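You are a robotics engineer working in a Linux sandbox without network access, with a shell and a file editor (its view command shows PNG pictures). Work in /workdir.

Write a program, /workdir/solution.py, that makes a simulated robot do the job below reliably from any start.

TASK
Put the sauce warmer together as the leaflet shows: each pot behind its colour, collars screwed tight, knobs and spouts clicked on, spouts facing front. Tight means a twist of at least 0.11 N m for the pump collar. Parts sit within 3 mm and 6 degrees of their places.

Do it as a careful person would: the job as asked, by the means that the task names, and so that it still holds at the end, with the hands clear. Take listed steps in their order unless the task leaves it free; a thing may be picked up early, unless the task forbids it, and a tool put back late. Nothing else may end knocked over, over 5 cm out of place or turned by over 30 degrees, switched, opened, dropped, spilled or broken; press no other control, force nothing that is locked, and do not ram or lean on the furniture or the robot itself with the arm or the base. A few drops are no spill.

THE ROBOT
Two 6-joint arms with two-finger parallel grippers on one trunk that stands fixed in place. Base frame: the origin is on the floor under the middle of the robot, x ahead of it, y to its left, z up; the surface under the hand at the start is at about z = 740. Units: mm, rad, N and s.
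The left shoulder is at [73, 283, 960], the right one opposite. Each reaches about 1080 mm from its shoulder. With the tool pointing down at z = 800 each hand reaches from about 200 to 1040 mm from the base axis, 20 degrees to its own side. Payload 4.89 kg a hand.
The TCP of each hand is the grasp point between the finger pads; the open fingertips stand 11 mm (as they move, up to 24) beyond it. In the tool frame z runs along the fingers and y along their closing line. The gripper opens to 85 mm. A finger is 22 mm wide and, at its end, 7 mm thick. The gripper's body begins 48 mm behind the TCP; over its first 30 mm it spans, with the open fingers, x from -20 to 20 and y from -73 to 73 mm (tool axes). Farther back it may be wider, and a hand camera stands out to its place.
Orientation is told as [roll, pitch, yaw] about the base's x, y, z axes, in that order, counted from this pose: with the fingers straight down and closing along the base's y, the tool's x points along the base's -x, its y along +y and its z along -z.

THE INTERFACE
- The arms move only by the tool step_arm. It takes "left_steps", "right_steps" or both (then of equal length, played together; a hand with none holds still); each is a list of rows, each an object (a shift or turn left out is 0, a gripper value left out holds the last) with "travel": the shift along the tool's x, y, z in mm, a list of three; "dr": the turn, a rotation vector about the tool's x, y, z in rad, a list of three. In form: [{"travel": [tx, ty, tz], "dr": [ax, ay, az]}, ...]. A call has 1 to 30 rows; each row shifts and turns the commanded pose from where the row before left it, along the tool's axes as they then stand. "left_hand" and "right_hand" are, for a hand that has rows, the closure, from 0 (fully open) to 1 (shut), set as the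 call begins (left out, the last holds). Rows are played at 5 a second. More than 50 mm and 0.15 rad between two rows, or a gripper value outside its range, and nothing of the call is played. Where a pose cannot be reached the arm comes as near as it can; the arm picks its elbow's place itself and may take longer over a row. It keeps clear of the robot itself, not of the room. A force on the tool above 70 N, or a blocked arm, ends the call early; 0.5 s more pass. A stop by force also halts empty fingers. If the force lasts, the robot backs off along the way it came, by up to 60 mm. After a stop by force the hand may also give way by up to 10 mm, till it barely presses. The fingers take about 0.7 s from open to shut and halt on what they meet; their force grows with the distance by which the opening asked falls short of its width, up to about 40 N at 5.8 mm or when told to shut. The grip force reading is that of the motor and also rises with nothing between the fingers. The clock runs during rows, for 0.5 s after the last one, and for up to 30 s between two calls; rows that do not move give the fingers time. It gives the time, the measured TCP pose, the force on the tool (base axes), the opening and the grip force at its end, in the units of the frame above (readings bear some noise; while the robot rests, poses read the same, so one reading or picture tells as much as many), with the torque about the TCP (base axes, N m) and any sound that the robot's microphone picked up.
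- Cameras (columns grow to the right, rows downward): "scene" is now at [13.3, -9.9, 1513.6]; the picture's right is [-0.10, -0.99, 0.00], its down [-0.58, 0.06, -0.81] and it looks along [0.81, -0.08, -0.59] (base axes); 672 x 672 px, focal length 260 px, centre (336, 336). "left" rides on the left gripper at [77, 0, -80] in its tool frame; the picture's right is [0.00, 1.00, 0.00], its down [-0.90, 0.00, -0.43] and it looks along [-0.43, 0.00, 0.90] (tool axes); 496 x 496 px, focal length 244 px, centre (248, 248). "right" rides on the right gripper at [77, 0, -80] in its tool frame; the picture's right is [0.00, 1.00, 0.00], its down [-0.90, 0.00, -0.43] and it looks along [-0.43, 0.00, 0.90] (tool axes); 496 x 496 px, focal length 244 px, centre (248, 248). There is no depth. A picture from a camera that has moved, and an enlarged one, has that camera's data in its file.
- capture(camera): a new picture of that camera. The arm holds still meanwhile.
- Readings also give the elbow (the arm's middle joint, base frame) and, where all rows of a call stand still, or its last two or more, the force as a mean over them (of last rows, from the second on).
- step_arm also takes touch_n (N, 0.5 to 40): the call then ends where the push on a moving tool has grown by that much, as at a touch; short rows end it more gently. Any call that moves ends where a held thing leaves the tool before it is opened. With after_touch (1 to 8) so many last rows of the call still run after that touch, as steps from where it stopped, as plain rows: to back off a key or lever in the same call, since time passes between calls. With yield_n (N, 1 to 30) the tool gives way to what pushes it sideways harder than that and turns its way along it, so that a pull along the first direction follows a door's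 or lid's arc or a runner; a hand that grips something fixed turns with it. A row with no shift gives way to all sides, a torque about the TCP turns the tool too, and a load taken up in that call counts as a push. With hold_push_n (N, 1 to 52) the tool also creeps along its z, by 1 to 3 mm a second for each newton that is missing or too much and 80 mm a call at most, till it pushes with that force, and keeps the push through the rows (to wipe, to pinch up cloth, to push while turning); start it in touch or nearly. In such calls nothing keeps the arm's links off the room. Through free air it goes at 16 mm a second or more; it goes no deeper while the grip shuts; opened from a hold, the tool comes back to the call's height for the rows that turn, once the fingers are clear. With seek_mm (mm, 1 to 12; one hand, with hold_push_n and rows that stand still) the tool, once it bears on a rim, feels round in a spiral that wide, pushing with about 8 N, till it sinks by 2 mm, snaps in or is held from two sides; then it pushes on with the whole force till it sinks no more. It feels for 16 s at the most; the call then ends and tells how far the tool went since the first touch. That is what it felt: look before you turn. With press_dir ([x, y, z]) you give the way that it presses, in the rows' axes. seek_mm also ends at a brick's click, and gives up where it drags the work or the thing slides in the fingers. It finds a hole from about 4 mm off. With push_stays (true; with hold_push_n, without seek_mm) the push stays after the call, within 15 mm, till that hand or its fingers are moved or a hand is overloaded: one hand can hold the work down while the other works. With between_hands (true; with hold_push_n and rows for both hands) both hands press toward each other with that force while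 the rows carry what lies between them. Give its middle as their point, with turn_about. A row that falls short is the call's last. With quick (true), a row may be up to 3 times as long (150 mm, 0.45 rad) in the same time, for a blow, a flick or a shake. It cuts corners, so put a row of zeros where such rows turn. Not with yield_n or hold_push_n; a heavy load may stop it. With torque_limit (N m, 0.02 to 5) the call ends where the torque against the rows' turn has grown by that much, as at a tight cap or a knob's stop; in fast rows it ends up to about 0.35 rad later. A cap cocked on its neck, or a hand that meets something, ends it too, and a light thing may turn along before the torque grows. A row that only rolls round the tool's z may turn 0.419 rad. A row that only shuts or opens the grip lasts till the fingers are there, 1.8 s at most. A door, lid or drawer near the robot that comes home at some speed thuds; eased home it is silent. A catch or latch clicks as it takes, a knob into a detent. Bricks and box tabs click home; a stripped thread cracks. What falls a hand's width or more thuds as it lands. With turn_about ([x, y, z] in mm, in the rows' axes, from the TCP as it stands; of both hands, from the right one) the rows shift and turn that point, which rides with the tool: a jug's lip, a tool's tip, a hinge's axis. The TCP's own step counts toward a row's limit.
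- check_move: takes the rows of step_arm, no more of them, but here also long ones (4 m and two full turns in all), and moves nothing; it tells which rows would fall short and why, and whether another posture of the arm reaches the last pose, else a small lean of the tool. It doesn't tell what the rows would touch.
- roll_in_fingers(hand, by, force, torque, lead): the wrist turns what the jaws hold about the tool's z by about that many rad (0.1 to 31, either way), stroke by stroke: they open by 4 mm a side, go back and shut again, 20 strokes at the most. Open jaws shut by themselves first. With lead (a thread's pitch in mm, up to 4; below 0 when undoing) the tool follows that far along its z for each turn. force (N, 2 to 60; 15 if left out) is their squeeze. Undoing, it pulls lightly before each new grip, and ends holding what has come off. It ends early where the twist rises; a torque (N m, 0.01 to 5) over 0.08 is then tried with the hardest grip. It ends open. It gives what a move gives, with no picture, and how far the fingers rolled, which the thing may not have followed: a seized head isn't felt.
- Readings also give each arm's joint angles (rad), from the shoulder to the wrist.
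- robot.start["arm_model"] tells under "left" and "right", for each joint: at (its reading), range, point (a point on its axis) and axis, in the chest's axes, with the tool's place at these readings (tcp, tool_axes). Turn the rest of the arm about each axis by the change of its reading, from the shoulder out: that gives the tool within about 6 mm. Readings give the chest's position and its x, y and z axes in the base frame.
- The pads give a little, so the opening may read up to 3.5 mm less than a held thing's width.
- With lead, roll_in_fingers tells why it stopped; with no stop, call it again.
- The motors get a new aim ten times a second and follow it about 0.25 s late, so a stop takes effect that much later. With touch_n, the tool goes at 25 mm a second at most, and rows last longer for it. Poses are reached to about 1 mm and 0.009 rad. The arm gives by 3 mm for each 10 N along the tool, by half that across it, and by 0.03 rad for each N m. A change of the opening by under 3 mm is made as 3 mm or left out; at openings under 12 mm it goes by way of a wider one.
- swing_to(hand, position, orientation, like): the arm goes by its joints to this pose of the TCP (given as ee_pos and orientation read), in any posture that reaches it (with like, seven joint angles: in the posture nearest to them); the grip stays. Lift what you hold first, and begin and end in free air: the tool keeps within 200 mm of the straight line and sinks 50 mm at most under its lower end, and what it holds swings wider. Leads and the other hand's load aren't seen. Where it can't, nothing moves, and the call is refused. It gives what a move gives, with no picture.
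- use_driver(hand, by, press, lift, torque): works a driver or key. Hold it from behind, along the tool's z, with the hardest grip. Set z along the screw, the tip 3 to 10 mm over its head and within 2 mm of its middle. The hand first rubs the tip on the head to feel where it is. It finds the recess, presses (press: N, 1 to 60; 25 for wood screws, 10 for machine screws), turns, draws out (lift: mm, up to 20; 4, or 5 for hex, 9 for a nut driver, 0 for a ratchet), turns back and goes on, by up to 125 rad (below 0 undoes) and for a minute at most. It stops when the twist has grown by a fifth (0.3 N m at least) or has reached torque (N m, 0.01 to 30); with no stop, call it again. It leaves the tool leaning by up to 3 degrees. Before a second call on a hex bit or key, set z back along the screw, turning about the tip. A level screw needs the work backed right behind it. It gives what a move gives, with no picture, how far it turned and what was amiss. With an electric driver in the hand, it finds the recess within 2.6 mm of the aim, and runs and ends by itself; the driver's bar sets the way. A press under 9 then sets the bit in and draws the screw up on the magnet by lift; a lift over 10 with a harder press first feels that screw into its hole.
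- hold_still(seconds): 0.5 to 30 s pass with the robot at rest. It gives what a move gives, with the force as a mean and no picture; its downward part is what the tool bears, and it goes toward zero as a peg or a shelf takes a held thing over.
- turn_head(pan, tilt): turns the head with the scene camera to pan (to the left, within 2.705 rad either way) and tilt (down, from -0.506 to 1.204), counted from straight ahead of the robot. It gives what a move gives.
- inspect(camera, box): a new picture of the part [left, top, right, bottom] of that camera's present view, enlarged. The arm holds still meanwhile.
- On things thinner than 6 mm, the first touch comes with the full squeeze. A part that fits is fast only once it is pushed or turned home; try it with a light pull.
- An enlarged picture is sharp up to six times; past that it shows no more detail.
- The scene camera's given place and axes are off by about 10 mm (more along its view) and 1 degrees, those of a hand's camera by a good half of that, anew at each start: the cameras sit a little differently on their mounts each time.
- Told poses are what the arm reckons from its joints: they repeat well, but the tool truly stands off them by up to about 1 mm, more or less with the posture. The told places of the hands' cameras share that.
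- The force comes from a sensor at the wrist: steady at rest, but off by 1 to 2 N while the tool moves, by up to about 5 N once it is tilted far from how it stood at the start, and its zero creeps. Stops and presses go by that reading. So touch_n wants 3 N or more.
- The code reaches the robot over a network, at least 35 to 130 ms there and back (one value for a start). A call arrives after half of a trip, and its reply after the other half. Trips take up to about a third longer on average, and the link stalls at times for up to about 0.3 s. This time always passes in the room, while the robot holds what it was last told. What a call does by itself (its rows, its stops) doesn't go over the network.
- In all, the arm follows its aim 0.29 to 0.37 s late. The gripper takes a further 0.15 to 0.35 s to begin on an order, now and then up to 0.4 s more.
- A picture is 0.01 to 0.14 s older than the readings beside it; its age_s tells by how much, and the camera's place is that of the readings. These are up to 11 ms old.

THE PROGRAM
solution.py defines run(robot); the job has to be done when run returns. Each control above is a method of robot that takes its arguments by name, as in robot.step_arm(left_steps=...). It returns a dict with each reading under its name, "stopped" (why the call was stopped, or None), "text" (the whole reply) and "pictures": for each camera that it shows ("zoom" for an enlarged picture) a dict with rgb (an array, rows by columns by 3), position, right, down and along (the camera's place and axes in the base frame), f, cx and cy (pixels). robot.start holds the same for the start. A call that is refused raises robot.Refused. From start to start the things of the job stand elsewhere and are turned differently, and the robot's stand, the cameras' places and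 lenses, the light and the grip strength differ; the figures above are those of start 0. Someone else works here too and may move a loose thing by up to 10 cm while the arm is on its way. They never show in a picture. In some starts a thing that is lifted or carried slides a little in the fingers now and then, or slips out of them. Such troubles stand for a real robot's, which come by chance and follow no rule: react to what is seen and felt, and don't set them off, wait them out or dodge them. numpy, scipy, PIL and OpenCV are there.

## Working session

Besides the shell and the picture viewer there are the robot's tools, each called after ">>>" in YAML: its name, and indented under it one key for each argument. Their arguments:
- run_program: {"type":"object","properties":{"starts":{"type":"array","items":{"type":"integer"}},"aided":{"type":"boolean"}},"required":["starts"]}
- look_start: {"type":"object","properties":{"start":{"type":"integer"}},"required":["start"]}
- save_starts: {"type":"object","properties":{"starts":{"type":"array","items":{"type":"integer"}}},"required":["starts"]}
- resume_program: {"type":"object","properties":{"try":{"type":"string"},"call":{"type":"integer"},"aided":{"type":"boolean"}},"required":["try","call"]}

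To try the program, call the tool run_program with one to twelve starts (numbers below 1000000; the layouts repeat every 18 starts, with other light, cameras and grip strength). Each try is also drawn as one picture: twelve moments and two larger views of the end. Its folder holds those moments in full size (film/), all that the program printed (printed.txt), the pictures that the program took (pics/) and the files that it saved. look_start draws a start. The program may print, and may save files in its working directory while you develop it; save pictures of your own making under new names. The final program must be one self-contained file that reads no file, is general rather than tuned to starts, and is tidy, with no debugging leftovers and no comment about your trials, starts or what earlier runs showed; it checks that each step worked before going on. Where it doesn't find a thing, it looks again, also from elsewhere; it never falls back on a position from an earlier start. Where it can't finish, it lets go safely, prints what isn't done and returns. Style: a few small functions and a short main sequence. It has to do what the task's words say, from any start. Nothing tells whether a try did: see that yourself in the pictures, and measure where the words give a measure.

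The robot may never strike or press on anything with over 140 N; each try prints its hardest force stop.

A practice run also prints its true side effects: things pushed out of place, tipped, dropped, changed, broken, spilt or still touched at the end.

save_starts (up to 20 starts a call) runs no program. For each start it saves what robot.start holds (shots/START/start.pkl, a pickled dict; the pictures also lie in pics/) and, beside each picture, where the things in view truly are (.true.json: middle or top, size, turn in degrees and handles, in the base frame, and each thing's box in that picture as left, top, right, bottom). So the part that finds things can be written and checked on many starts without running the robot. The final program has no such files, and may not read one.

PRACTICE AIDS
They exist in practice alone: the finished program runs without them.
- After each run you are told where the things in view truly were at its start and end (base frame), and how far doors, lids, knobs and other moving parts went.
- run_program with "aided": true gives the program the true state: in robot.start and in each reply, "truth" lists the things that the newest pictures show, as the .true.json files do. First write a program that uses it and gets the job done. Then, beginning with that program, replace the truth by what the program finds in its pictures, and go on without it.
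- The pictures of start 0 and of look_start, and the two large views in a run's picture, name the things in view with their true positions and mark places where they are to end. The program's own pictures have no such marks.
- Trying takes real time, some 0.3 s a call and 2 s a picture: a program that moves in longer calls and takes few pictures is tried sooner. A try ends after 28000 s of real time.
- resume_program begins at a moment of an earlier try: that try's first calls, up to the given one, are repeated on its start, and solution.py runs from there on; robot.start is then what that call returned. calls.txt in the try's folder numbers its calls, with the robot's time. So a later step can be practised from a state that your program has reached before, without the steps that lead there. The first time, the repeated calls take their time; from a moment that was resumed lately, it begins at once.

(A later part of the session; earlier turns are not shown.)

```bash
cd /workdir; cat src/g_work.py
```

```text
# ---------------------------------------------------------------- fetching the parts

def confirm(bench, view, part):
    """Brings the part's pose up to date; a loose one that the picture does not show is forgotten."""
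    if not refit([view], part):
        if part not in bench.seated:
            bench.forget(part)
        raise Trouble(f"the {part.shape.name} is not where it was")


def see_nipple(bench, body):
    """Finds out which way the pump body is turned."""
    view = bench.look(bench.visit(body.middle + 30 * UP, 200), body)
    confirm(bench, view, body)
    body.pose = orient(view, body.pose)
    confirm(bench, view, body)


def fit_held(views, arm):
    """The quality and pose of the best fit to the held part, which may have slid or swung between the pads."""
    fits = []
    for slide, swing in product((0, 4, 8, 13), (0, 0.12, -0.12, 0.25, -0.25)):
        if len(views) > 1 or not fits:
            guess = raised(arm.pose @ frame((-15 * swing, 0, 0), (0, swing, 0)) @ arm.hold, -slide)
            fits.append(fit(views, arm.held.shape, guess, (2, 2, 3, 0.04, 0.04, 0.08), 2.5))
    return max(fits, key=lambda hit: first(hit) - 0.004 * np.linalg.norm(hit[1][:3, 3] - arm.held.place))


def see_held(bench, arm, doubt=False):
    """Measures how the part lies in the fingers; in doubt the other hand looks too. Gives the cameras used."""
    part, cameras = arm.held, [arm]
    views = [bench.look(arm, part, margin=12)]
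    quality, pose = fit_held(views, arm)
    if doubt or quality < 0.75 or apart(pose, part.pose) > 2:
        cameras.append(bench.flank(arm))
        quality, pose = fit_held(views + [bench.look(cameras[1], part, margin=15)], arm)
    if quality < 0.8 * GOOD:
        raise Trouble(f"the {part.shape.name} is not as it should be in the fingers")
    part.pose = pose
    arm.take(part)
    return cameras


def pick_up(bench, plan):
    arm, part = plan.arm, plan.part
    fingertips = apply(part.pose @ plan.grasp, [(x, 0, fingertip(plan.step.width)) for x in (-11, 11)])
    clear = (part.cloud @ plan.way).max() - (fingertips @ plan.way).min() + 14
    arm.grip(plan.step.gape)
    bench.travel(arm, raised(shifted(part.pose @ plan.grasp, clear * plan.way), 60))
    for _ in range(2):
        confirm(bench, bench.look(arm, part, margin=20), part)
        arm.go(shifted(part.pose @ plan.grasp, clear * plan.way), stride=25)
    if arm.feel(part.pose @ plan.grasp) and arm.pose[2, 3] > (part.pose @ plan.grasp)[2, 3] + 2.5:
        bench.forget(part)
        raise Trouble(f"the fingers met something beside the {part.shape.name}")
    bench.places.append(np.r_[part.middle[:2], TABLE])
    arm.plan = plan
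    arm.take(part)
    arm.grip(0)
    arm.check_grip()
    arm.go(raised(arm.pose, 30), stride=12)


def rests(bench, part):
    """Free poses for a part, each with its drawback: standing (a spout in a block's hole), or else lying."""
    relief = Relief(bench.besides(part), 45)
    places = distinct([(-apart(frame(place), bench.housing.pose), frame(place)) for place in bench.places], 40)
    places = [pose for _, pose in places if relief.headroom(pose[None, :3, 3]) > -1][:4]
    axis = unit(np.cross(UP, part.pose[:3, 2]) + (1e-6, 0, 0))
    lying = part.shape.lying(frame(turn=axis * (np.pi / 2 - lean_of(part.pose))) @ part.pose)
    stands = [place @ frame(turn=yaw * UP) for place in places for yaw in ANY[::2]]
    holes = [block.pose @ upright(0, 0, 19, yaw) for block in bench.loose(BLOCK) for yaw in ANY if abs(np.sin(yaw)) < 0.8]
    return [(0, pose) for pose in (holes if part.shape is SPOUT else stands)] + [(6, pose @ lying) for pose in stands]


def set_down(bench, arm):
    """Leaves the held part in a free place, and looks how it has come to rest."""
    part, plan = arm.held, replace(arm.plan, grasp=inv(arm.hold))
    rest = plan_rest(plan, Room(bench.besides(part), ()), rests(bench, part))[1]
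    if rest is None:
        raise Trouble(f"there is no place for the {part.shape.name}")
    bench.travel(arm, arm.carrying(raised(rest, 40)))
    with suppress(Trouble):
        see_held(bench, arm)
    holders = [block for block in bench.loose(BLOCK) if apart(block.pose, rest) < 1]
    for block in holders:
        confirm(bench, bench.look(arm, block), block)
        rest[:2, 3] = block.place[:2]
    arm.go(arm.carrying(raised(rest, 12)), stride=12)
    arm.feel(arm.carrying(raised(rest, -3)), 3)
    arm.release(plan.step.gape + 10)
    arm.go(arm.pose @ frame((0, 0, -45)), stride=15)
    part.pose = raised(rest, -15 * len(holders))
    bench.forget(part)
    see_around(bench, part.shape, [part.pose @ frame(turn=(0, -lean, 0)) for lean in (0, 0.15, 0.3)])


def entry(well, step):
    """The pose of the part as it first meets the one that takes it."""
    mouth = np.add(step.mouth, (0, well.y * (step.into is HOUSING), 0))
    return upright(*apply(well.parts[step.into].pose, mouth), yaw_of(well.parts[HOUSING].pose))


def unlikeness(bench, pot, well):
    """How far the pot's colour is from that of the well's label."""
    label = apply(bench.housing.pose, [(-69, well.y + y, z) for y in (-30, 0, 30) for z in (35, 57)])
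    rim = apply(pot.pose, circle(43, 100))
    view = bench.head.look(np.vstack([label, rim]))
    return np.square(colour_at(view, label) - colour_at(view, rim)).sum()


def choose(bench, step, well):
    """Plans which loose part goes into this well, leaving a fitting one for the other."""
    wells = [well] + [other for other in bench.wells if other is not well and step.shape not in other.parts]
    if bench.lacks(step.shape):
        take_stock(bench)
    if len(bench.loose(step.shape)) < (len(wells) if step.shape is POT else 1):
        raise Trouble(f"a {step.shape.name} is nowhere to be seen")

    def transfer(part, into):
        goal = raised(entry(into, step), -step.depth)
        return plan_transfer(bench.arms, bench.things, part, goal, into.parts.values())

    def cost(plans):
        if step.shape is POT and len(wells) > 1:
            bench.park()
            return sum(unlikeness(bench, plan.part, into) for plan, into in zip(plans, wells))
        return sum(min(plan.cost, 100) for plan in plans)

    return min((list(map(transfer, parts, wells)) for parts in permutations(bench.loose(step.shape))), key=cost)[0]


def fetch(bench, step, well):
    """Takes a part for this well; one that cannot be brought there as it lies is first set down elsewhere."""
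    for _ in range(4):
        plan = choose(bench, step, well)
        if step.shape is BODY and lean_of(plan.part.pose) < 0.6:
            see_nipple(bench, plan.part)
            plan = choose(bench, step, well)
        if np.isfinite(plan.cost):
            return pick_up(bench, plan)
        plan = plan_rescue(bench.arms, Room(bench.besides(plan.part), ()), plan.part, rests(bench, plan.part))
        pick_up(bench, plan)
        set_down(bench, plan.arm)
    raise Trouble(f"no hand can bring the {step.shape.name} to its place")


# ---------------------------------------------------------------- fitting the parts

def see_pump(bench, cameras, well, *shapes):
    """Brings these parts of the well up to date."""
    parts = [well.parts[shape] for shape in shapes]
    views = [bench.look(camera, *parts) for camera in cameras + [bench.head] * (HOUSING in shapes)]
    for part in parts:
        if not refit(views, part):
            raise Trouble(f"the {well.name} {part.shape.name} is not where it should be")


def line_up(bench, arm, well, doubt):
    """Holds the part over its place, and gives the pose in which it meets it."""
    step, spin = arm.plan.step, frame(turn=arm.plan.spin * UP)
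    aside = frame((0, 18 * arm.sign * (step.shape is SPOUT), HOVER))    # the spout would hide the nipple
    bench.travel(arm, arm.carrying(entry(well, step) @ aside @ spin))
    cameras = see_held(bench, arm, doubt)
    see_pump(bench, cameras, well, *{PLUNGER: (BODY, PLUNGER)}.get(step.into, (step.into,)))
    return entry(well, step) @ spin


def lower(arm, start, end):
    """Brings the held part down from start to end, and tells whether it got there."""
    part, step = arm.held, arm.plan.step
    arm.go(arm.carrying(raised(start, 12)), stride=12)
    arm.go(arm.carrying(raised(start, 5)), stride=12)
    arm.heard = ""
    arm.feel(arm.carrying(raised(end, -2 * bool(step.push))))
    arm.check_grip()
    if start[2, 3] - part.place[2] < 4 and step.shape in (SPOUT, KNOB):
        arm.seek()
        arm.check_grip()
    if start[2, 3] - part.place[2] > 4 and step.push:
        arm.press(step.push, part.place[2] - end[2, 3])
    part.clicked = "snap" in arm.heard
    return part.clicked or (step.shape is not SPOUT and part.place[2] - end[2, 3] < 2.5)


def put_in(bench, arm, well):
    """Puts the held part in its place. A miss is tried again nearer and farther, which a picture shows least well."""
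    part, step = arm.held, arm.plan.step
    for misses, offset in enumerate((0, 0, -2, 2)):
        start = line_up(bench, arm, well, doubt=misses > 0)
        start = shifted(start, offset * unit((start - arm.camera)[:3, 3] * (1, 1, 0)))
        end = raised(start, -step.depth)
        if step.shape is COLLAR:
            end[:2, 3] += (well.parts[BODY].place - entry(well, step)[:3, 3])[:2]
        if lower(arm, start, end):
            break
        arm.go(arm.carrying(raised(start, HOVER)), stride=10)
    else:
        raise Trouble(f"the {step.shape.name} does not go in")
    arm.release(step.gape)
    part.pose = raised(end, -step.sinks * (step.shape is SPRING))
    well.parts[step.shape] = part
    arm.go(raised(arm.pose, 60), stride=20)
    if step.shape is not SPRING:
        see_pump(bench, [arm], well, step.shape)


def press_knob(bench, well):
    """Presses the knob home with the shut fingers."""
    knob, room = well.parts[KNOB], Room(bench.things, well.parts.values())
    poses = [(arm, tool_pose(knob.place + 45 * UP, arm.heading(knob.place), tilt, 0) @ frame((-min(9, 60 * tilt), 0, 0)))
             for arm, tilt in product(bench.arms, TILTS)]
    arm, pose = min(poses, key=lambda pair: room.cost(*pair, hand_shape(0, 1), 40))
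    arm.grip(0)
    bench.travel(arm, pose)
    arm.heard = ""
    arm.press(32, 22)
    knob.clicked = "snap" in arm.heard
    arm.go(raised(arm.pose, 50), stride=15)
    if not knob.clicked:
        raise Trouble("the knob does not click")


def stroke(bench, well, shape, low, by, pace=0.14, push=0, limit=0.3):
    """Turns a seated part by up to this angle, and gives the twist that the hand met."""
    part, step, body = well.parts[shape], STEPS[shape], well.parts[BODY]
    part.pose = upright(*part.place, yaw_of(part.pose))
    arm, grasp, angle = plan_stroke(bench.arms, bench.things, well.parts.values(), part, low + body.place[2] - part.place[2], by)
    arm.grip(step.gape)
    bench.travel(arm, raised(part.pose @ grasp, 45))
    see_pump(bench, [arm], well, *{BODY, shape})
    if arm.feel(upright(*part.place, yaw_of(part.pose)) @ grasp):
        raise Trouble(f"the fingers met something beside the {shape.name}")
    arm.grip(0)
    if abs(arm.opening - step.width) > 3:
        raise Trouble(f"the fingers do not hold the {shape.name}")
    up, before, options = arm.pose[2, :3], facing(arm.pose), {}
    if push:
        options = {"hold_push_n": push, "press_dir": (-up).tolist()}
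        arm.play([{}] * 3, **options)
    count, rest = int(np.ceil(abs(angle) / pace)), arm.twist
    pivot = apply(inv(arm.pose), np.r_[part.place[:2], arm.pose[2, 3]])
    stopped = arm.play([{"dr": (up * angle / count).tolist()}] * count, turn_about=pivot.tolist(), torque_limit=limit, **options)
    angle, twist = facing(arm.pose) - before, limit if stopped else abs(arm.twist - rest)
    arm.release(step.gape)
    if push:
        part.pose[2, 3] = max(part.place[2] + angle / np.pi, body.place[2] + 110)
    else:
        body.pose = spun(body.pose, body.place, angle)
    arm.go(raised(arm.pose, 50), stride=20)
    return twist


def face_front(bench, well, shape, low):
    """Turns the pump, held by this part, until its nipple faces the front."""
    for _ in range(8):
        see_nipple(bench, well.parts[BODY])
        off = wrap(yaw_of(bench.housing.pose) - yaw_of(well.parts[BODY].pose))
        if abs(off) < 0.03:
            return
        stroke(bench, well, shape, low, off)
    raise Trouble("the pump does not turn to the front")


def tighten(bench, well):
    """Runs the collar down, then turns it tight while the push keeps the pump from turning along."""
    for _ in range(18):
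        if (stroke(bench, well, COLLAR, 117, -5, push=8, limit=0.085) >= 0.085
                and stroke(bench, well, COLLAR, 112, -0.6, 0.03, push=17, limit=0.23) > 0.16):
            return
    raise Trouble("the collar does not get tight")


def install(bench, step, well):
    if step.shape not in well.parts:
        if not bench.carrier:
            fetch(bench, step, well)
        put_in(bench, bench.carrier, well)
    if step.shape is BODY:
        face_front(bench, well, BODY, 101.5)
    if step.shape is COLLAR:
        tighten(bench, well)
        face_front(bench, well, COLLAR, 112)
    if step.shape is KNOB and not well.parts[KNOB].clicked:
        press_knob(bench, well)


# ---------------------------------------------------------------- the job

def back_off(bench, keep):
    """Takes the hands off the work. A held part is set down, unless it is to be kept and is held for fitting."""
    for arm in bench.arms:
        try:
            arm.check_grip()
        except Trouble:
            bench.forget(arm.held)
            arm.held = None
        if apart(arm.pose, arm.home) > 20:
            if not arm.held:
                arm.release(max(arm.opening, min(arm.opening + 16, 54)))
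            arm.move(raised(arm.pose, 40), stride=12)
    if bench.carrier and not (keep and bench.carrier.plan.step in STEPS.values()):
        set_down(bench, bench.carrier)


def persist(bench, action, *details):
    """Does the action; after a trouble it backs off, looks at everything again and starts anew."""
    for tries in range(8):
        try:
            if tries:
                back_off(bench, keep=tries % 2)
            if tries and action is not survey:
                review(bench)
            return action(bench, *details)
        except Trouble as trouble:
            print(f"{trouble}.")
    raise Trouble("it has been tried often enough")


def run(robot):
    bench = Bench(robot)
    try:
        persist(bench, survey)
        for step, well in product(STEPS.values(), bench.wells):
            persist(bench, install, step, well)
    except Trouble as trouble:
        print(f"Not done: {trouble}.")
        with suppress(Trouble):
            back_off(bench, keep=False)
    bench.park()
```

```bash
cd /workdir; cat dev/debug.py dev/build.sh dev/x_drop.py dev/lg.sh dev/show.py dev/lib.py dev/t2.py dev/t6.py; ls runs | tail -12; ls runs/019_start12
```

```text
# ================================================================ development wrapper (not part of the final program)
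import time, pickle, traceback, os, re, sys
np.set_printoptions(precision=2, suppress=True, linewidth=200)
DBG = dict(n=0, t=0, truth=[], views=0, calls=0, bench=None)
def log(*a):
    with open('log.txt', 'a') as f: print(f"[{DBG['calls']}|{DBG['t']:.0f}]", *a, file=f)
def pz(p): return f"({p[0,3]:.1f},{p[1,3]:.1f},{p[2,3]:.1f} y{np.degrees(yaw_of(p)):.1f} l{np.degrees(lean_of(p)):.1f})"
KEYS = {'housing': 'housing', 'pot': ' pot', 'pump body': 'body', 'spring': 'spring', 'plunger': 'plunger', 'collar': 'collar', 'spout': 'spout', 'knob': 'knob'}
def truth_of(shape, pose):
    ts = [t for t in DBG['truth'] if KEYS.get(shape.name, '?') in t['name']]
    if not ts: return ''
    c = apply(pose, (-25.5 if shape is SPOUT else 0, 0, shape.cloud[:, 2].max() / 2)); pose = frame((0, 0, c[2]))
    t = min(ts, key=lambda t: np.linalg.norm(c[:2] - t['centre'][:2]))
    return f" | T d({c[0]-t['centre'][0]:.1f},{c[1]-t['centre'][1]:.1f},{pose[2,3]-t['centre'][2]:.1f}) y{(t['yaw']+270)%360-180:.0f} l{t['tilt']}"
class Spy:
    def __init__(s, robot): s.robot = robot; s.start = robot.start; s.Refused = robot.Refused
    def __getattr__(s, name):
        def call(**kw):
            r = getattr(s.robot, name)(**kw); DBG['calls'] += 1; DBG['t'] = r.get('time_s', DBG['t'])
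            if r.get('truth'): DBG['truth'] = r['truth']
            if name == 'step_arm':
                side = 'left' if 'left_steps' in kw else 'right'
                extra = [l[:260] for l in r['text'].split('\n') if not l.startswith(('left_', 'right_', 'chest', 'time_s', 'head pan', 'left joints', 'right joints', 'stops so far: 0'))]
                extra = '; '.join(extra).split('; the commanded')[0].replace('the force on the tool changed by as much as was asked', 'TOUCH')
                opts = {k: (round(v, 2) if isinstance(v, float) else v) for k, v in kw.items() if not k.endswith('_steps') and not isinstance(v, list)}
                log('   .', side[0], len(kw[side + '_steps']), *(f'{k.split("_")[-1 if "hand" in k else 0]}={v}' for k, v in opts.items()), r[side + '_ee_pos'], 'F', r[side + '_contact_force'], 'M', r[side + '_moment'][2], 'w', r[side + '_opening'], extra)
            return r
        return call
def keep(views, shape, guess, pose, tag):
    DBG['views'] += 1
    d = dict(tag=tag, shape=shape.name, guess=guess, pose=pose, views=[dict(png=cv2.imencode('.png', v.rgb.astype('u1'))[1], f=v.f, centre=v.centre, camera=v.camera,
        blockers=[(b.shape.name, b.shape.boxes if b.shape.name == 'hand' else None, b.pose) for b in v.blockers]) for v in views])
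    os.makedirs('v', exist_ok=True); pickle.dump(d, open(f"v/{DBG['views']:03d}.pkl", 'wb')); return DBG['views']
_fit = fit
def fit(views, shape, guess, slack, reach=3.0, mount_slack=None):
    q, pose = _fit(views, shape, guess, slack, reach, mount_slack)
    DBG.setdefault('fits', []).append((q, [copy.copy(v) for v in views], guess, pose))
    for v in DBG['fits'][-1][1]: v.blockers = list(v.blockers)
    DBG['fits'] = DBG['fits'][-60:]
    if mount_slack is not None and reach == 2: log('calib', keep(views, shape, guess, pose, 'calib'), pz(pose), f'q{q:.2f}', truth_of(shape, pose))
    return q, pose
import copy
def traced(name, thing_of):
    inner = globals()[name]
    def outer(*a, **k):
        DBG['fits'] = []; thing = thing_of(*a); before = thing.pose.copy()
        r = None
        try: r = inner(*a, **k); return r
        finally:
            if DBG['fits']:
                q, views, guess, pose = max(DBG['fits'], key=lambda f: f[0])
                if name == 'fit_held' and r: q, pose = r
                if name == 'refit' and r: pose = thing.pose
                log(' ', name.replace('fit_held', 'see_held' + '2' * (len(views) > 1)), thing.shape.name, keep(views, thing.shape, before, pose, name), pz(pose), 'moved', pose[:3, 3] - before[:3, 3], f'q{q:.2f}', truth_of(thing.shape, pose))
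    globals()[name] = outer
traced('see_around', lambda bench, shape, guesses, *a: Thing(shape, guesses[0])); traced('refit', lambda views, thing, *a: thing); traced('fit_held', lambda views, arm, *a: arm.held)
def announced(name, text):
    inner = globals()[name]
    def outer(*a, **k):
        log('>', name, text(*a, **k))
        try: return inner(*a, **k)
        except Trouble as t:
            if not hasattr(t, 'seen'): log('!!! TROUBLE', t); t.seen = 1
            raise
    globals()[name] = outer
def _install(b, step, well):
    if DBG.get('last') != (step.shape, well.name): DBG['last'] = (step.shape, well.name); save_state(b, step, well)
    return f'{step.shape.name} {well.name}'
def save_state(b, step, well):
    pickle.dump(dict(things=[(t.shape.name, t.pose, t.clicked, [w.name for w in b.wells if t in w.parts.values()]) for t in b.things], mounts=[a.mount for a in b.arms], biases=[a.bias for a in b.arms], places=b.places, head=b.head.camera,
        calls=DBG['calls'], step=step.shape.name, well=well.name), open(f"state_{DBG['calls']}.pkl", 'wb'))
announced('install', _install)
for _n in ('survey', 'review', 'back_off', 'press_knob', 'hunt', 'set_down', 'see_nipple', 'take_stock'): announced(_n, lambda *a, **k: '')
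def dump_truth(tag):
    for t in DBG['truth']: log('   TRUTH', tag, t['name'], t['centre'], t['foot_top_z'], 'y', t['yaw'], 'l', t['tilt'])
_review = review
def review(bench):
    DBG['reviews'] = DBG.get('reviews', 0) + 1
    if DBG['reviews'] > DBG.get('most', 7): raise SystemError('enough')
    bench.park(); r = bench.head.robot.capture(camera='scene'); dump_truth('review'); _review(bench)
_orient = orient
def orient(view, pose):
    r = _orient(view, pose); _, _, g, w = match_edges(view, OUTLET, r, 1.0); log('  orient', pz(r), f'turned {np.degrees(wrap(yaw_of(r)-yaw_of(pose))):.0f} support {np.sum(np.sqrt(w) * np.exp(-g ** 2)):.0f} of {len(g)}'); return r
announced('pick_up', lambda b, p: f'{p.arm.name} cost {p.cost:.1f} tilt {np.arccos(min(1,-p.grasp[2,2])):.2f} world {np.arcsin(-(p.part.pose@p.grasp)[2,0]):.2f} w{p.step.width:.0f} at {apply(p.grasp,(0,0,24)).round()} yaw {facing(p.part.pose@p.grasp):.2f} spin {p.spin:.2f} {pz(p.part.pose)}')
announced('stroke', lambda b, w, s, low, by, *a, **k: f'{s.name} by {by:.2f} {k.get("limit","")}')
_gather = gather
def gather(bench, sights, shape):
    before = list(bench.things); DBG['sure'] = []
    if DBG.get('sights') is not sights: DBG['sights'] = sights; log('sights', [keep([v], shape, upright(*c), upright(*c), 'sight') for c, v in sights])
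    _gather(bench, sights, shape)
    log('gather', shape.name, *(pz(t.pose) for t in bench.things if t not in before), [round(float(s), 2) for s, _ in distinct(DBG['sure'], 20)[:4]])
_spot_fallen = spot_fallen
def spot_fallen(view, shape, centre, half, ground):
    t0 = time.time(); r = _spot_fallen(view, shape, centre, half, ground)
    log('  spot_fallen', shape.name, keep([view], shape, upright(*centre), r[0][1], 'fallen'), f'{time.time()-t0:.0f}s', *(f'{s:.2f}{pz(p)}' for s, p in r[:3]), truth_of(shape, r[0][1])); return r
_sightings = sightings
def sightings(*a):
    r = _sightings(*a); DBG['sure'] += r; return r
_Bench = Bench
def Bench(robot):
    DBG['bench'] = _Bench(robot); return DBG['bench']
_run = run
def run(robot):
    try: _run(Spy(robot))
    except BaseException: log('!!! CRASH', traceback.format_exc()); raise
    r = DBG['bench'].head.robot.capture(camera='scene'); dump_truth('end'); log('END')
_unlikeness = unlikeness
def unlikeness(bench, pot, well):
    r = _unlikeness(bench, pot, well); log('unlikeness', pz(pot.pose), well.name, round(float(r), 2)); return r
#!/bin/bash
cd /workdir; if [ "$1" = final ]; then cat src/[a-z]_*.py > solution.py; else cat src/[a-z]_*.py dev/debug.py $1 > solution.py; fi; python3 -c "import ast;ast.parse(open('solution.py').read())" && wc -l solution.py
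import os
RNG = np.random.default_rng(); DBG['most'] = 14; DBG['dropped'] = set()
DROP = (SPRING, PLUNGER, COLLAR, SPOUT, KNOB)
_line_up = line_up
def line_up(bench, arm, well, doubt):
    shape = arm.plan.step.shape
    if shape in DROP and shape not in DBG['dropped'] and (well.name == 'right' or RNG.random() < 0.5):
        DBG['dropped'].add(shape)
        way = route(arm, arm.carrying(raised(entry(well, arm.plan.step), HOVER) @ frame(turn=arm.plan.spin * UP)), bench.things)
        k = int(RNG.integers(0, 5)); bench.park(but=arm)
        arm.go(*(way[:k + 1] if k else [raised(arm.pose, RNG.uniform(0, 60))]))
        log('  DROP', shape.name, pz(arm.held.pose)); w = arm.opening
        arm.move(arm.pose @ frame((RNG.uniform(-25, 25), RNG.uniform(-25, 25), 0), (0, RNG.uniform(-.15, .15), 0)), stride=8, **{arm.name + '_hand': float(1 - (w + 8) / 85)})
        arm.grip(0); arm.check_grip()
    return _line_up(bench, arm, well, doubt)
#!/bin/bash
# lg.sh run from to  : log lines with call numbers in [from,to]
awk -v a=$2 -v b=$3 '{n=substr($1,2)+0} n>=a && n<=b' /workdir/runs/$1/log.txt | sed -e 's/moved \[[^]]*\] //' -e 's/|[0-9]*\] */] /' -e 's/refit //' -e 's/pump //' -e 's/  | T / T/' -e 's/, /,/g' -e 's/stopped in row \([0-9]*\) ([a-z ]*):/row\1/' -e 's/the torque grew by the amount asked/TORQUE/' | cut -c1-${4:-190}
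exec(open('/workdir/dev/lib.py').read())
SH={s.name:s for s in (HOUSING,POT,BODY,SPRING,PLUNGER,COLLAR,SPOUT,KNOB,BLOCK,LEAFLET)}
def load(run,n):
    d=pickle.load(open(glob.glob(f'/workdir/runs/{run}/v/{int(n):03d}.pkl')[0],'rb')); vs=[]
    for v in d['views']:
        vs.append(View(dict(rgb=cv2.imdecode(v['png'],1),f=v['f'],cx=v['centre'][0]+.5,cy=v['centre'][1]+.5),v['camera'],[Thing(SH.get(n) or Shape('hand',boxes=b),p) for n,b,p in v['blockers']]))
    return d,vs,SH[d['shape']]
if __name__=='__main__':
    cols,size=int(sys.argv[1]),int(sys.argv[2]); ims=[]
    for a in sys.argv[3:]:
        if '_' in a: run=a; continue
        d,vs,sh=load(run,a)
        for v in vs:
            v.blockers=[b for b in v.blockers if not(b.shape is sh and apart(b.pose,d['pose'])<8)]
            im=draw(v,sh,d['pose']) if d['tag']!='sight' else v.rgb[...,::-1].astype('u1')
            im=np.ascontiguousarray(im[::-1,::-1] if v.eye[2]<1400 else im); cv2.putText(im,f"{a} {d['tag']} {sh.name}",(4,20),0,.7,(0,255,255),2); ims.append(im)
    mont(ims,'/workdir/dev/m.png',cols,size)
import sys,pickle,time,glob,json
exec(''.join(open(f).read() for f in sorted(glob.glob('/workdir/src/[a-z]_*.py'))))
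sys.path.insert(0,'/workdir/dev'); from mont import mont
np.set_printoptions(precision=1,suppress=True,linewidth=200)
def draw(v,shape,pose,col=(0,255,0),im=None,k=1):
    if im is None: im=cv2.resize(v.rgb[...,::-1].astype('u1'),None,fx=k,fy=k,interpolation=cv2.INTER_CUBIC)
    P=visible_edges(v,shape,pose,shape.step)[0]
    for u in v.project(P): cv2.circle(im,tuple(np.round((u+.5)*k-.5).astype(int)),1,col,-1)
    return im
exec(open('/workdir/dev/lib.py').read())
class Rb: pass
def truth_things(tr):
    out=[];seen=set()
    for t in tr:
        key=(t['name'],tuple(t['centre']))
        if key in seen: continue
        seen.add(key); x,y,_=t['centre']; yaw=np.radians(t['yaw']+90); n=t['name']; z=t['foot_top_z'][0]
        sh=[s for k,s in dict(housing=HOUSING,pot=POT,body=BODY,spring=SPRING,plunger=PLUNGER,collar=COLLAR,spout=SPOUT,knob=KNOB,block=BLOCK).items() if k in n]
        if not sh: continue
        p=upright(x,y,z,yaw)
        if sh[0] is SPOUT: p=p@frame((25.5,0,0))
        if sh[0] is BLOCK: continue
        out.append(Thing(sh[0],p,n))
        if sh[0] is SPOUT: out.append(Thing(BLOCK,upright(x,y,740,yaw)@frame((25.5,-52*np.sign(y),0))))
    return out
def layout(s):
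    tr=[]
    for f in glob.glob(f'/workdir/shots/{s}/pics/*.true.json'):
        j=json.load(open(f)); tr+=j['things'] if isinstance(j,dict) else j
    r=Rb(); r.start=pickle.load(open(f'/workdir/shots/{s}/start.pkl','rb'))
    th=truth_things(tr); H=[t for t in th if t.shape is HOUSING][0]
    th.append(Thing(LEAFLET,upright(H.place[0]+(146 if s not in(4,8,10,16,17) else 165),H.place[1]-10)))
    return r,th,H
if __name__=='__main__':
  for s in map(int,sys.argv[1:]):
    r,th,H=layout(s); arms=[Arm(r,'left'),Arm(r,'right')]; seated=[{HOUSING:Thing(HOUSING,H.pose@frame((0,y,0)))} for y in WELLS]; out=[]
    for shape,step in STEPS.items():
        for w in (0,1):
            loose=[t for t in th if t.shape is shape and t not in seated[0].values()]
            if shape is POT: loose=[t for t in loose if ('brown' in t.colour)==(w==0)]
            if not loose: out.append(shape.name[:3]+'?'); continue
            goal=upright(*(apply(seated[w][step.into].pose,step.mouth)-step.depth*UP),yaw_of(H.pose))
            p=min((plan_transfer(arms,th,t,goal,list(seated[w].values())+[H]) for t in loose),key=lambda p:p.cost)
            out.append(f"{shape.name[-4:]}:{p.arm.name[0]}{np.arccos(-p.grasp[2,2]):.1f}/{p.cost:.1f}"+(f"@{p.spin:.1f}" if shape is BODY and abs(p.spin)>.01 else ''))
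            p.part.pose=raised(goal,-step.sinks); seated[w][shape]=p.part
    print(s,*out)
exec(open('/workdir/dev/t2.py').read().split("if __name__")[0])
rng=np.random.default_rng(int(sys.argv[1]))
for it in range(int(sys.argv[2])):
    s=rng.integers(18); r,th,H=layout(s); arms=[Arm(r,'left'),Arm(r,'right')]
    shape=[SPRING,PLUNGER,SPOUT,KNOB,BODY,SPOUT,COLLAR][it%7]; order=list(STEPS); b=Bench.__new__(Bench); b.arms=arms; b.housing=H; b.wells=[]; b.places=[]
    b.things=[t for t in th if t.shape not in order or order.index(t.shape)>=order.index(shape)]
    b.places=[np.r_[t.middle[:2],TABLE] for t in th if t not in b.things]
    for y in WELLS:
        for sh,z in ((POT,12),(BODY,18),(PLUNGER,92)):
            if order.index(sh)<order.index(shape): b.things.append(Thing(sh,H.pose@frame((0,y,z))))
    parts=[t for t in b.things if t.shape is shape]
    if not parts: continue
    part=parts[rng.integers(len(parts))]; b.places.append(np.r_[part.middle[:2],TABLE]); rel=Relief(b.besides(part),2)
    while 1:
        e={SPOUT:(rng.uniform(0,7),1.5,np.pi/2*rng.choice([-1,1])),KNOB:(rng.uniform(0,7),rng.choice([1.15,np.pi]),0),BODY:(rng.uniform(0,7),1.32,0)}.get(shape,(rng.uniform(0,7),np.pi/2,0))
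        pose=shifted(shape.lying(frame(turn=Rotation.from_euler('ZYZ',e).as_rotvec())),np.r_[part.place[:2]+rng.normal(0,45,2),TABLE])
        if rel.headroom(apply(pose,shape.cloud)).min()>-.1: break
    part.pose=pose; t0=time.time(); room=Room(b.besides(part),()); R=rests(b,part)
    try:
        p=plan_rescue(arms,room,part,R); c,rest=plan_rest(p,room,R); w=part.pose@p.grasp; u=rest@p.grasp
        print(s,shape.name,part.middle.round(),'az %.1f'%e[0],p.arm.name,'w%.0f'%p.step.width,apply(p.grasp,(0,0,24)).round(),'pick c%.1f tilt %.2f face %.1f'%(p.cost,np.arcsin(-w[2,0]),facing(w)),'put c%.1f tilt %.2f face %.1f'%(c,np.arcsin(-u[2,0]),facing(u)),'%.0fs'%(time.time()-t0))
    except Trouble as t: print(s,shape.name,part.middle.round(),'az %.1f'%e[0],t,len(R),'%.0fs'%(time.time()-t0))
017_start1
017_start17
017_start3
017_start5
018_start10
018_start6
018_start7
018_start8
019_start12
019_start13
019_start14
019_start15
calls.txt
film
film.png
log.txt
pics
printed.txt
solution.py
state_118.pkl
state_144.pkl
state_162.pkl
state_32.pkl
state_56.pkl
state_80.pkl
v
```

```bash
cd /workdir; grep -v '   \.' runs/019_start12/log.txt | grep -v TRUTH | awk '{n=substr($1,2)+0} n>=160' | cut -c1-230 | head -70; grep "TRUTH" runs/019_start12/log.txt | head -24 | cut -c1-150
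```

```text
[162|338] > install spring right
[162|338] > pick_up left cost 0.4 tilt 0.38 world 0.38 w19 at [-0.  0. 56.] yaw 0.00 spin -0.79 (823.1,442.6,740.0 y0.0 l0.0)
[165|343]   refit spring 48 (823.0,442.0,739.9 y0.0 l0.1) moved [-0.13 -0.62 -0.06] q0.84  | T d(1.1,-1.0,-0.5) y-109 l0
[167|345]   refit spring 49 (824.1,442.4,739.9 y0.0 l0.2) moved [ 1.05  0.41 -0.05] q0.83  | T d(2.1,-0.7,-0.5) y-109 l0
[172|355]   DROP spring (823.8,443.0,874.4 y0.0 l0.2)
[174|358] !!! TROUBLE the fingers do not hold the spring
[174|358] > back_off 
[178|365] > review 
[179|365]   refit housing 50 (874.6,31.2,739.7 y12.7 l0.4) moved [-0.23 -0.09  0.04] q0.99  | T d(1.4,-0.8,-1.9) y13 l0
[180|365]   refit draining block 51 (808.2,283.4,740.0 y-4.6 l0.0) moved [ 0.05 -0.03  0.02] q0.70 
[181|365]   refit draining block 52 (798.1,-208.7,740.0 y5.8 l0.1) moved [-0.02 -0.01  0.02] q0.81 
[182|365]   refit plunger 53 (798.2,-208.7,744.0 y5.8 l0.0) moved [-0.06  0.02 -0.02] q0.93  | T d(0.2,-0.7,0.5) y6 l0
[183|365]   refit plunger 54 (808.4,283.4,744.0 y-4.7 l0.0) moved [ 0.1   0.07 -0.01] q0.93  | T d(-0.6,-1.5,0.5) y-5 l0
[184|365]   refit collar 55 (689.6,81.4,740.0 y-0.1 l0.0) moved [0.04 0.03 0.01] q0.99  | T d(-0.4,-1.6,0.0) y17 l0
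[185|365]   refit collar 56 (741.6,19.8,740.0 y-0.0 l0.0) moved [ 0.06 -0.04 -0.03] q1.00  | T d(-0.4,-1.2,-0.0) y-1 l0
[186|365]   refit spout 57 (803.5,-260.5,764.0 y5.9 l0.0) moved [ 0.05 -0.15  0.02] q0.92  | T d(0.1,-1.1,-1.5) y6 l0
[187|365]   refit spout 58 (812.5,335.2,764.0 y-4.9 l0.0) moved [-0.02 -0.01  0.01] q0.94  | T d(0.1,-0.6,-1.5) y-5 l0
[188|365]   refit knob 59 (725.3,-113.4,739.9 y-0.2 l0.1) moved [ 0.05 -0.02 -0.06] q0.99  | T d(0.3,-1.4,-0.4) y-55 l0
[189|365]   refit knob 60 (726.8,213.4,740.0 y0.2 l0.1) moved [ 0.1   0.02 -0.04] q0.98  | T d(-0.2,-1.6,-0.4) y23 l0
[189|365] > take_stock 
[191|371] > hunt 
[191|371]   spot_fallen spring 61 5s 0.47(807.5,287.6,768.6 y145.4 l26.6) 0.41(812.8,423.7,742.9 y179.9 l23.8) 0.39(819.6,328.3,767.6 y134.5 l42.4)  | T d(-2.9,-113.9,49.6) y-128 l90
[195|383]   see_around spring 62 (808.6,286.8,766.7 y-170.5 l28.3) moved [ 1.01 -0.83 -1.91] q0.31  | T d(-1.8,-113.4,47.2) y-128 l90
[199|396]   see_around spring 63 (819.0,425.1,724.5 y-44.0 l23.9) moved [  6.14   1.39 -18.43] q0.38  | T d(5.9,12.9,6.1) y-128 l90
[203|414]   see_around spring 64 (824.2,322.6,748.8 y86.3 l37.6) moved [  4.53  -5.78 -18.84] q0.36  | T d(11.2,-73.6,26.2) y-128 l90
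[212|429] sights [65, 66, 67, 68, 69, 70, 71, 72]
[212|429] gather spring [0.27, 0.25, 0.25, 0.21]
[214|435] > hunt 
[214|435]   spot_fallen spring 73 5s 0.45(807.7,425.0,743.4 y157.3 l26.7) 0.44(804.6,343.9,744.6 y145.5 l29.1) 0.42(791.5,405.3,744.1 y168.7 l22.6)  | T d(-5.4,19.6,24.3) y-128 l90
[218|446]   see_around spring 74 (815.0,422.4,725.3 y112.6 l23.5) moved [  7.29  -2.57 -18.08] q0.37  | T d(2.2,11.7,7.0) y-128 l90
[222|463]   see_around spring 75 (797.2,349.9,761.9 y-78.9 l30.5) moved [-7.35  6.08 17.38] q0.31  | T d(-15.2,-50.7,41.7) y-128 l90
[226|476]   see_around spring 76 (800.6,402.9,727.6 y168.7 l21.8) moved [  9.07  -2.39 -16.45] q0.36  | T d(-11.0,-6.5,9.7) y-128 l90
[228|489] > hunt 
[228|489]   spot_fallen spring 77 5s 0.38(1127.6,449.4,743.6 y-169.9 l25.3) 0.31(1133.0,461.7,742.8 y-158.1 l43.6) 0.30(1133.1,455.9,742.3 y-168.5 l42.3)  | T d(313.8,37.8,24.9) y-128 l90
[230|497] > hunt 
[230|497]   spot_fallen spring 78 5s 0.76(806.0,283.3,768.7 y-179.8 l29.8) 0.58(731.4,203.9,743.7 y135.2 l23.0) 0.47(782.5,388.7,745.6 y-135.5 l28.4)  | T d(-10.1,-129.3,48.8) y-128 l90
[234|509]   see_around spring 79 (817.6,281.4,751.0 y132.2 l31.0) moved [ 11.52  -1.9  -17.7 ] q0.34  | T d(0.8,-130.0,30.7) y-128 l90
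[238|521]   see_around spring 80 (739.6,204.1,720.8 y0.8 l22.1) moved [  8.25   0.14 -22.84] q0.30  | T d(-132.8,119.2,-44.1) y-176 l0
[242|540]   see_around spring 81 (794.2,399.7,731.9 y118.5 l31.3) moved [ 11.76  11.05 -13.76] q0.45  | T d(-19.3,-22.8,11.4) y-128 l90
[244|553] > hunt 
[244|553]   spot_fallen spring 82 6s 0.44(901.6,110.9,823.0 y112.6 l45.7) 0.42(1057.0,111.4,745.4 y156.9 l44.9) 0.40(1054.4,108.5,745.0 y145.9 l44.3)  | T d(30.9,42.7,50.1) y-176 l0
[248|566]   see_around spring 83 (909.3,100.6,804.8 y-70.2 l41.9) moved [  7.69 -10.27 -18.16] q0.41  | T d(37.9,30.2,33.6) y-176 l0
[252|580]   see_around spring 84 (1065.5,97.4,732.8 y9.7 l46.9) moved [  8.48 -13.95 -12.59] q0.38  | T d(183.9,21.0,-40.6) y-176 l0
[254|598] > hunt 
[254|598]   spot_fallen spring 85 5s 0.63(876.0,92.4,868.7 y-171.0 l51.0) 0.61(875.7,88.5,868.2 y171.4 l50.3) 0.41(720.0,-123.0,745.2 y100.9 l43.0)  | T d(-11.8,-0.8,93.4) y-176 l0
[258|610]   see_around spring 86 (870.0,89.3,873.6 y87.0 l51.3) moved [-5.96 -3.09  4.96] q0.29  | T d(-18.0,-1.3,98.3) y-176 l0
[262|628]   see_around spring 87 (723.1,-132.4,730.8 y58.0 l41.9) moved [  3.11  -9.4  -14.32] q0.31  | T d(-142.6,-200.8,-40.4) y-176 l0
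[266|641]   see_around spring 88 (848.0,127.1,815.2 y112.0 l46.2) moved [ 5.95  2.19 -6.71] q0.32  | T d(-36.9,28.5,42.2) y-176 l0
[268|648] > hunt 
[268|648]   spot_fallen spring 89 5s 0.57(1080.9,-111.2,747.9 y145.2 l48.6) 0.55(1084.5,-110.7,746.0 y136.1 l47.8) 0.33(1086.5,-104.8,750.7 y155.6 l50.8)  | T d(199.2,-186.6,-26.2) y-176 l0
[273|670]   see_around spring 90 (1089.6,-115.2,740.8 y-42.0 l48.7) moved [ 8.65 -3.97 -7.18] q0.40  | T d(209.0,-189.0,-33.4) y-176 l0
[275|683] > hunt 
[275|683]   spot_fallen spring 91 9s 0.66(791.0,-160.8,769.6 y-167.8 l29.3) 0.55(734.7,-114.9,743.7 y-136.8 l25.5) 0.54(795.8,-210.0,768.2 y158.9 l24.1)  | T d(-85.7,-257.9,2.8) y-176 l0
[279|696]   see_around spring 92 (804.9,-155.0,745.6 y145.3 l33.2) moved [ 13.84   5.8  -24.03] q0.27  | T d(-73.7,-253.0,-22.5) y-176 l0
[283|709]   see_around spring 93 (733.0,-111.2,725.5 y-121.7 l24.8) moved [ -1.74   3.63 -18.13] q0.28  | T d(-139.1,-211.7,-40.1) y-176 l0
[287|726]   see_around spring 94 (809.1,-210.4,747.9 y-154.5 l24.9) moved [ 13.33  -0.44 -20.32] q0.24  | T d(-66.2,-298.9,-17.8) y-176 l0
[289|734] > hunt 
[289|734]   spot_fallen spring 95 5s 0.63(1087.8,-115.9,743.0 y-157.7 l43.3) 0.53(1080.4,-53.1,746.6 y-145.8 l46.8) 0.44(1083.2,-50.2,749.2 y-136.2 l49.5)  | T d(204.7,-215.6,-28.9) y-176 l0
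[293|747]   see_around spring 96 (1107.1,-110.2,731.1 y-32.6 l45.8) moved [ 19.32   5.72 -11.86] q0.34  | T d(222.6,-209.2,-41.8) y-176 l0
[297|764]   see_around spring 97 (1098.4,-42.0,732.6 y-137.3 l49.1) moved [ 17.93  11.08 -13.98] q0.38  | T d(216.9,-149.4,-41.7) y-176 l0
[301|782]   see_around spring 98 (1038.0,-77.4,738.9 y-80.4 l49.5) moved [ 7.05  4.26 -7.9 ] q0.22  | T d(161.0,-189.3,-35.7) y-176 l0
[303|791] > hunt 
[303|791]   spot_fallen spring 99 5s 0.37(800.5,-266.3,766.4 y-145.3 l40.3) 0.33(795.4,-267.2,746.4 y-134.7 l31.6) 0.27(809.5,-261.0,770.7 y-133.8 l45.9)  | T d(-78.3,-370.8,-4.3) y-176 l0
[305|799] > hunt 
[305|799]   spot_fallen spring 100 5s 0.31(1133.7,-363.7,746.9 y-146.0 l45.2) 0.30(1124.1,-395.9,744.4 y167.7 l27.1) 0.29(1134.2,-353.0,745.6 y-147.6 l45.1)  | T d(252.5,-468.5,-25.7) y-176 l0
[305|799] > install spring right
[305|799] > take_stock 
[308|813] > hunt 
[308|813]   spot_fallen spring 101 5s 0.44(811.8,432.6,741.2 y-158.2 l19.5) 0.41(812.6,335.8,767.8 y124.1 l24.1) 0.41(819.2,430.5,741.7 y-169.0 l21.1)  | T d(1.5,18.4,23.8) y-128 l90
[312|825]   see_around spring 102 (826.1,431.6,724.3 y57.3 l21.3) moved [ 14.27  -1.04 -16.9 ] q0.36  | T d(14.7,17.7,6.6) y-128 l90
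[178|365]    TRUTH review sauce warmer housing [873.0, 32.0, 780.0] [740.0, 820.0] y -77.0 l 0
[178|365]    TRUTH review brown sauce pot [861.0, 91.0, 802.0] [752.0, 852.0] y -96.0 l 0
[178|365]    TRUTH review pump body [862.0, 91.0, 819.0] [758.0, 880.0] y -78.0 l 0
[178|365]    TRUTH review pump spring [799.0, 412.0, 750.0] [736.0, 763.0] y 142.0 l 90
[178|365]    TRUTH review plunger [809.0, 285.0, 786.0] [744.0, 829.0] y -95.0 l 0
[178|365]    TRUTH review orange sauce pot [887.0, -26.0, 802.0] [752.0, 852.0] y -138.0 l 0
[178|365]    TRUTH review pump body [887.0, -26.0, 819.0] [758.0, 880.0] y -79.0 l 0
[178|365]    TRUTH review pump spring [861.0, 91.0, 797.0] [762.0, 832.0] y 94.0 l 0
[178|365]    TRUTH review plunger [798.0, -208.0, 786.0] [744.0, 829.0] y -84.0 l 0
[178|365]    TRUTH review pump collar [690.0, 83.0, 748.0] [740.0, 756.0] y -73.0 l 0
[178|365]    TRUTH review spout [787.0, 338.0, 785.0] [764.0, 806.0] y -95.0 l 0
[178|365]    TRUTH review pump knob [727.0, 215.0, 753.0] [740.0, 766.0] y -67.0 l 0
[178|365]    TRUTH review pump collar [742.0, 21.0, 748.0] [740.0, 756.0] y -91.0 l 0
[178|365]    TRUTH review spout [778.0, -262.0, 785.0] [764.0, 806.0] y -84.0 l 0
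[178|365]    TRUTH review pump knob [725.0, -112.0, 753.0] [740.0, 766.0] y -145.0 l 0
[424|1260]    TRUTH review sauce warmer housing [873.0, 32.0, 780.0] [740.0, 820.0] y -77.0 l 0
[424|1260]    TRUTH review brown sauce pot [861.0, 91.0, 802.0] [752.0, 852.0] y -96.0 l 0
[424|1260]    TRUTH review pump body [862.0, 91.0, 819.0] [758.0, 880.0] y -78.0 l 0
[424|1260]    TRUTH review pump spring [799.0, 412.0, 750.0] [736.0, 763.0] y 142.0 l 90
[424|1260]    TRUTH review plunger [809.0, 285.0, 786.0] [744.0, 829.0] y -95.0 l 0
[424|1260]    TRUTH review orange sauce pot [887.0, -26.0, 802.0] [752.0, 852.0] y -138.0 l 0
[424|1260]    TRUTH review pump body [887.0, -26.0, 819.0] [758.0, 880.0] y -79.0 l 0
[424|1260]    TRUTH review pump spring [861.0, 91.0, 797.0] [762.0, 832.0] y 94.0 l 0
[424|1260]    TRUTH review plunger [798.0, -208.0, 786.0] [744.0, 829.0] y -84.0 l 0
```

```bash
cd /workdir; python3 dev/show.py 3 520 019_start12 61 63 73 74 81 78
```

```text
(no output)
```

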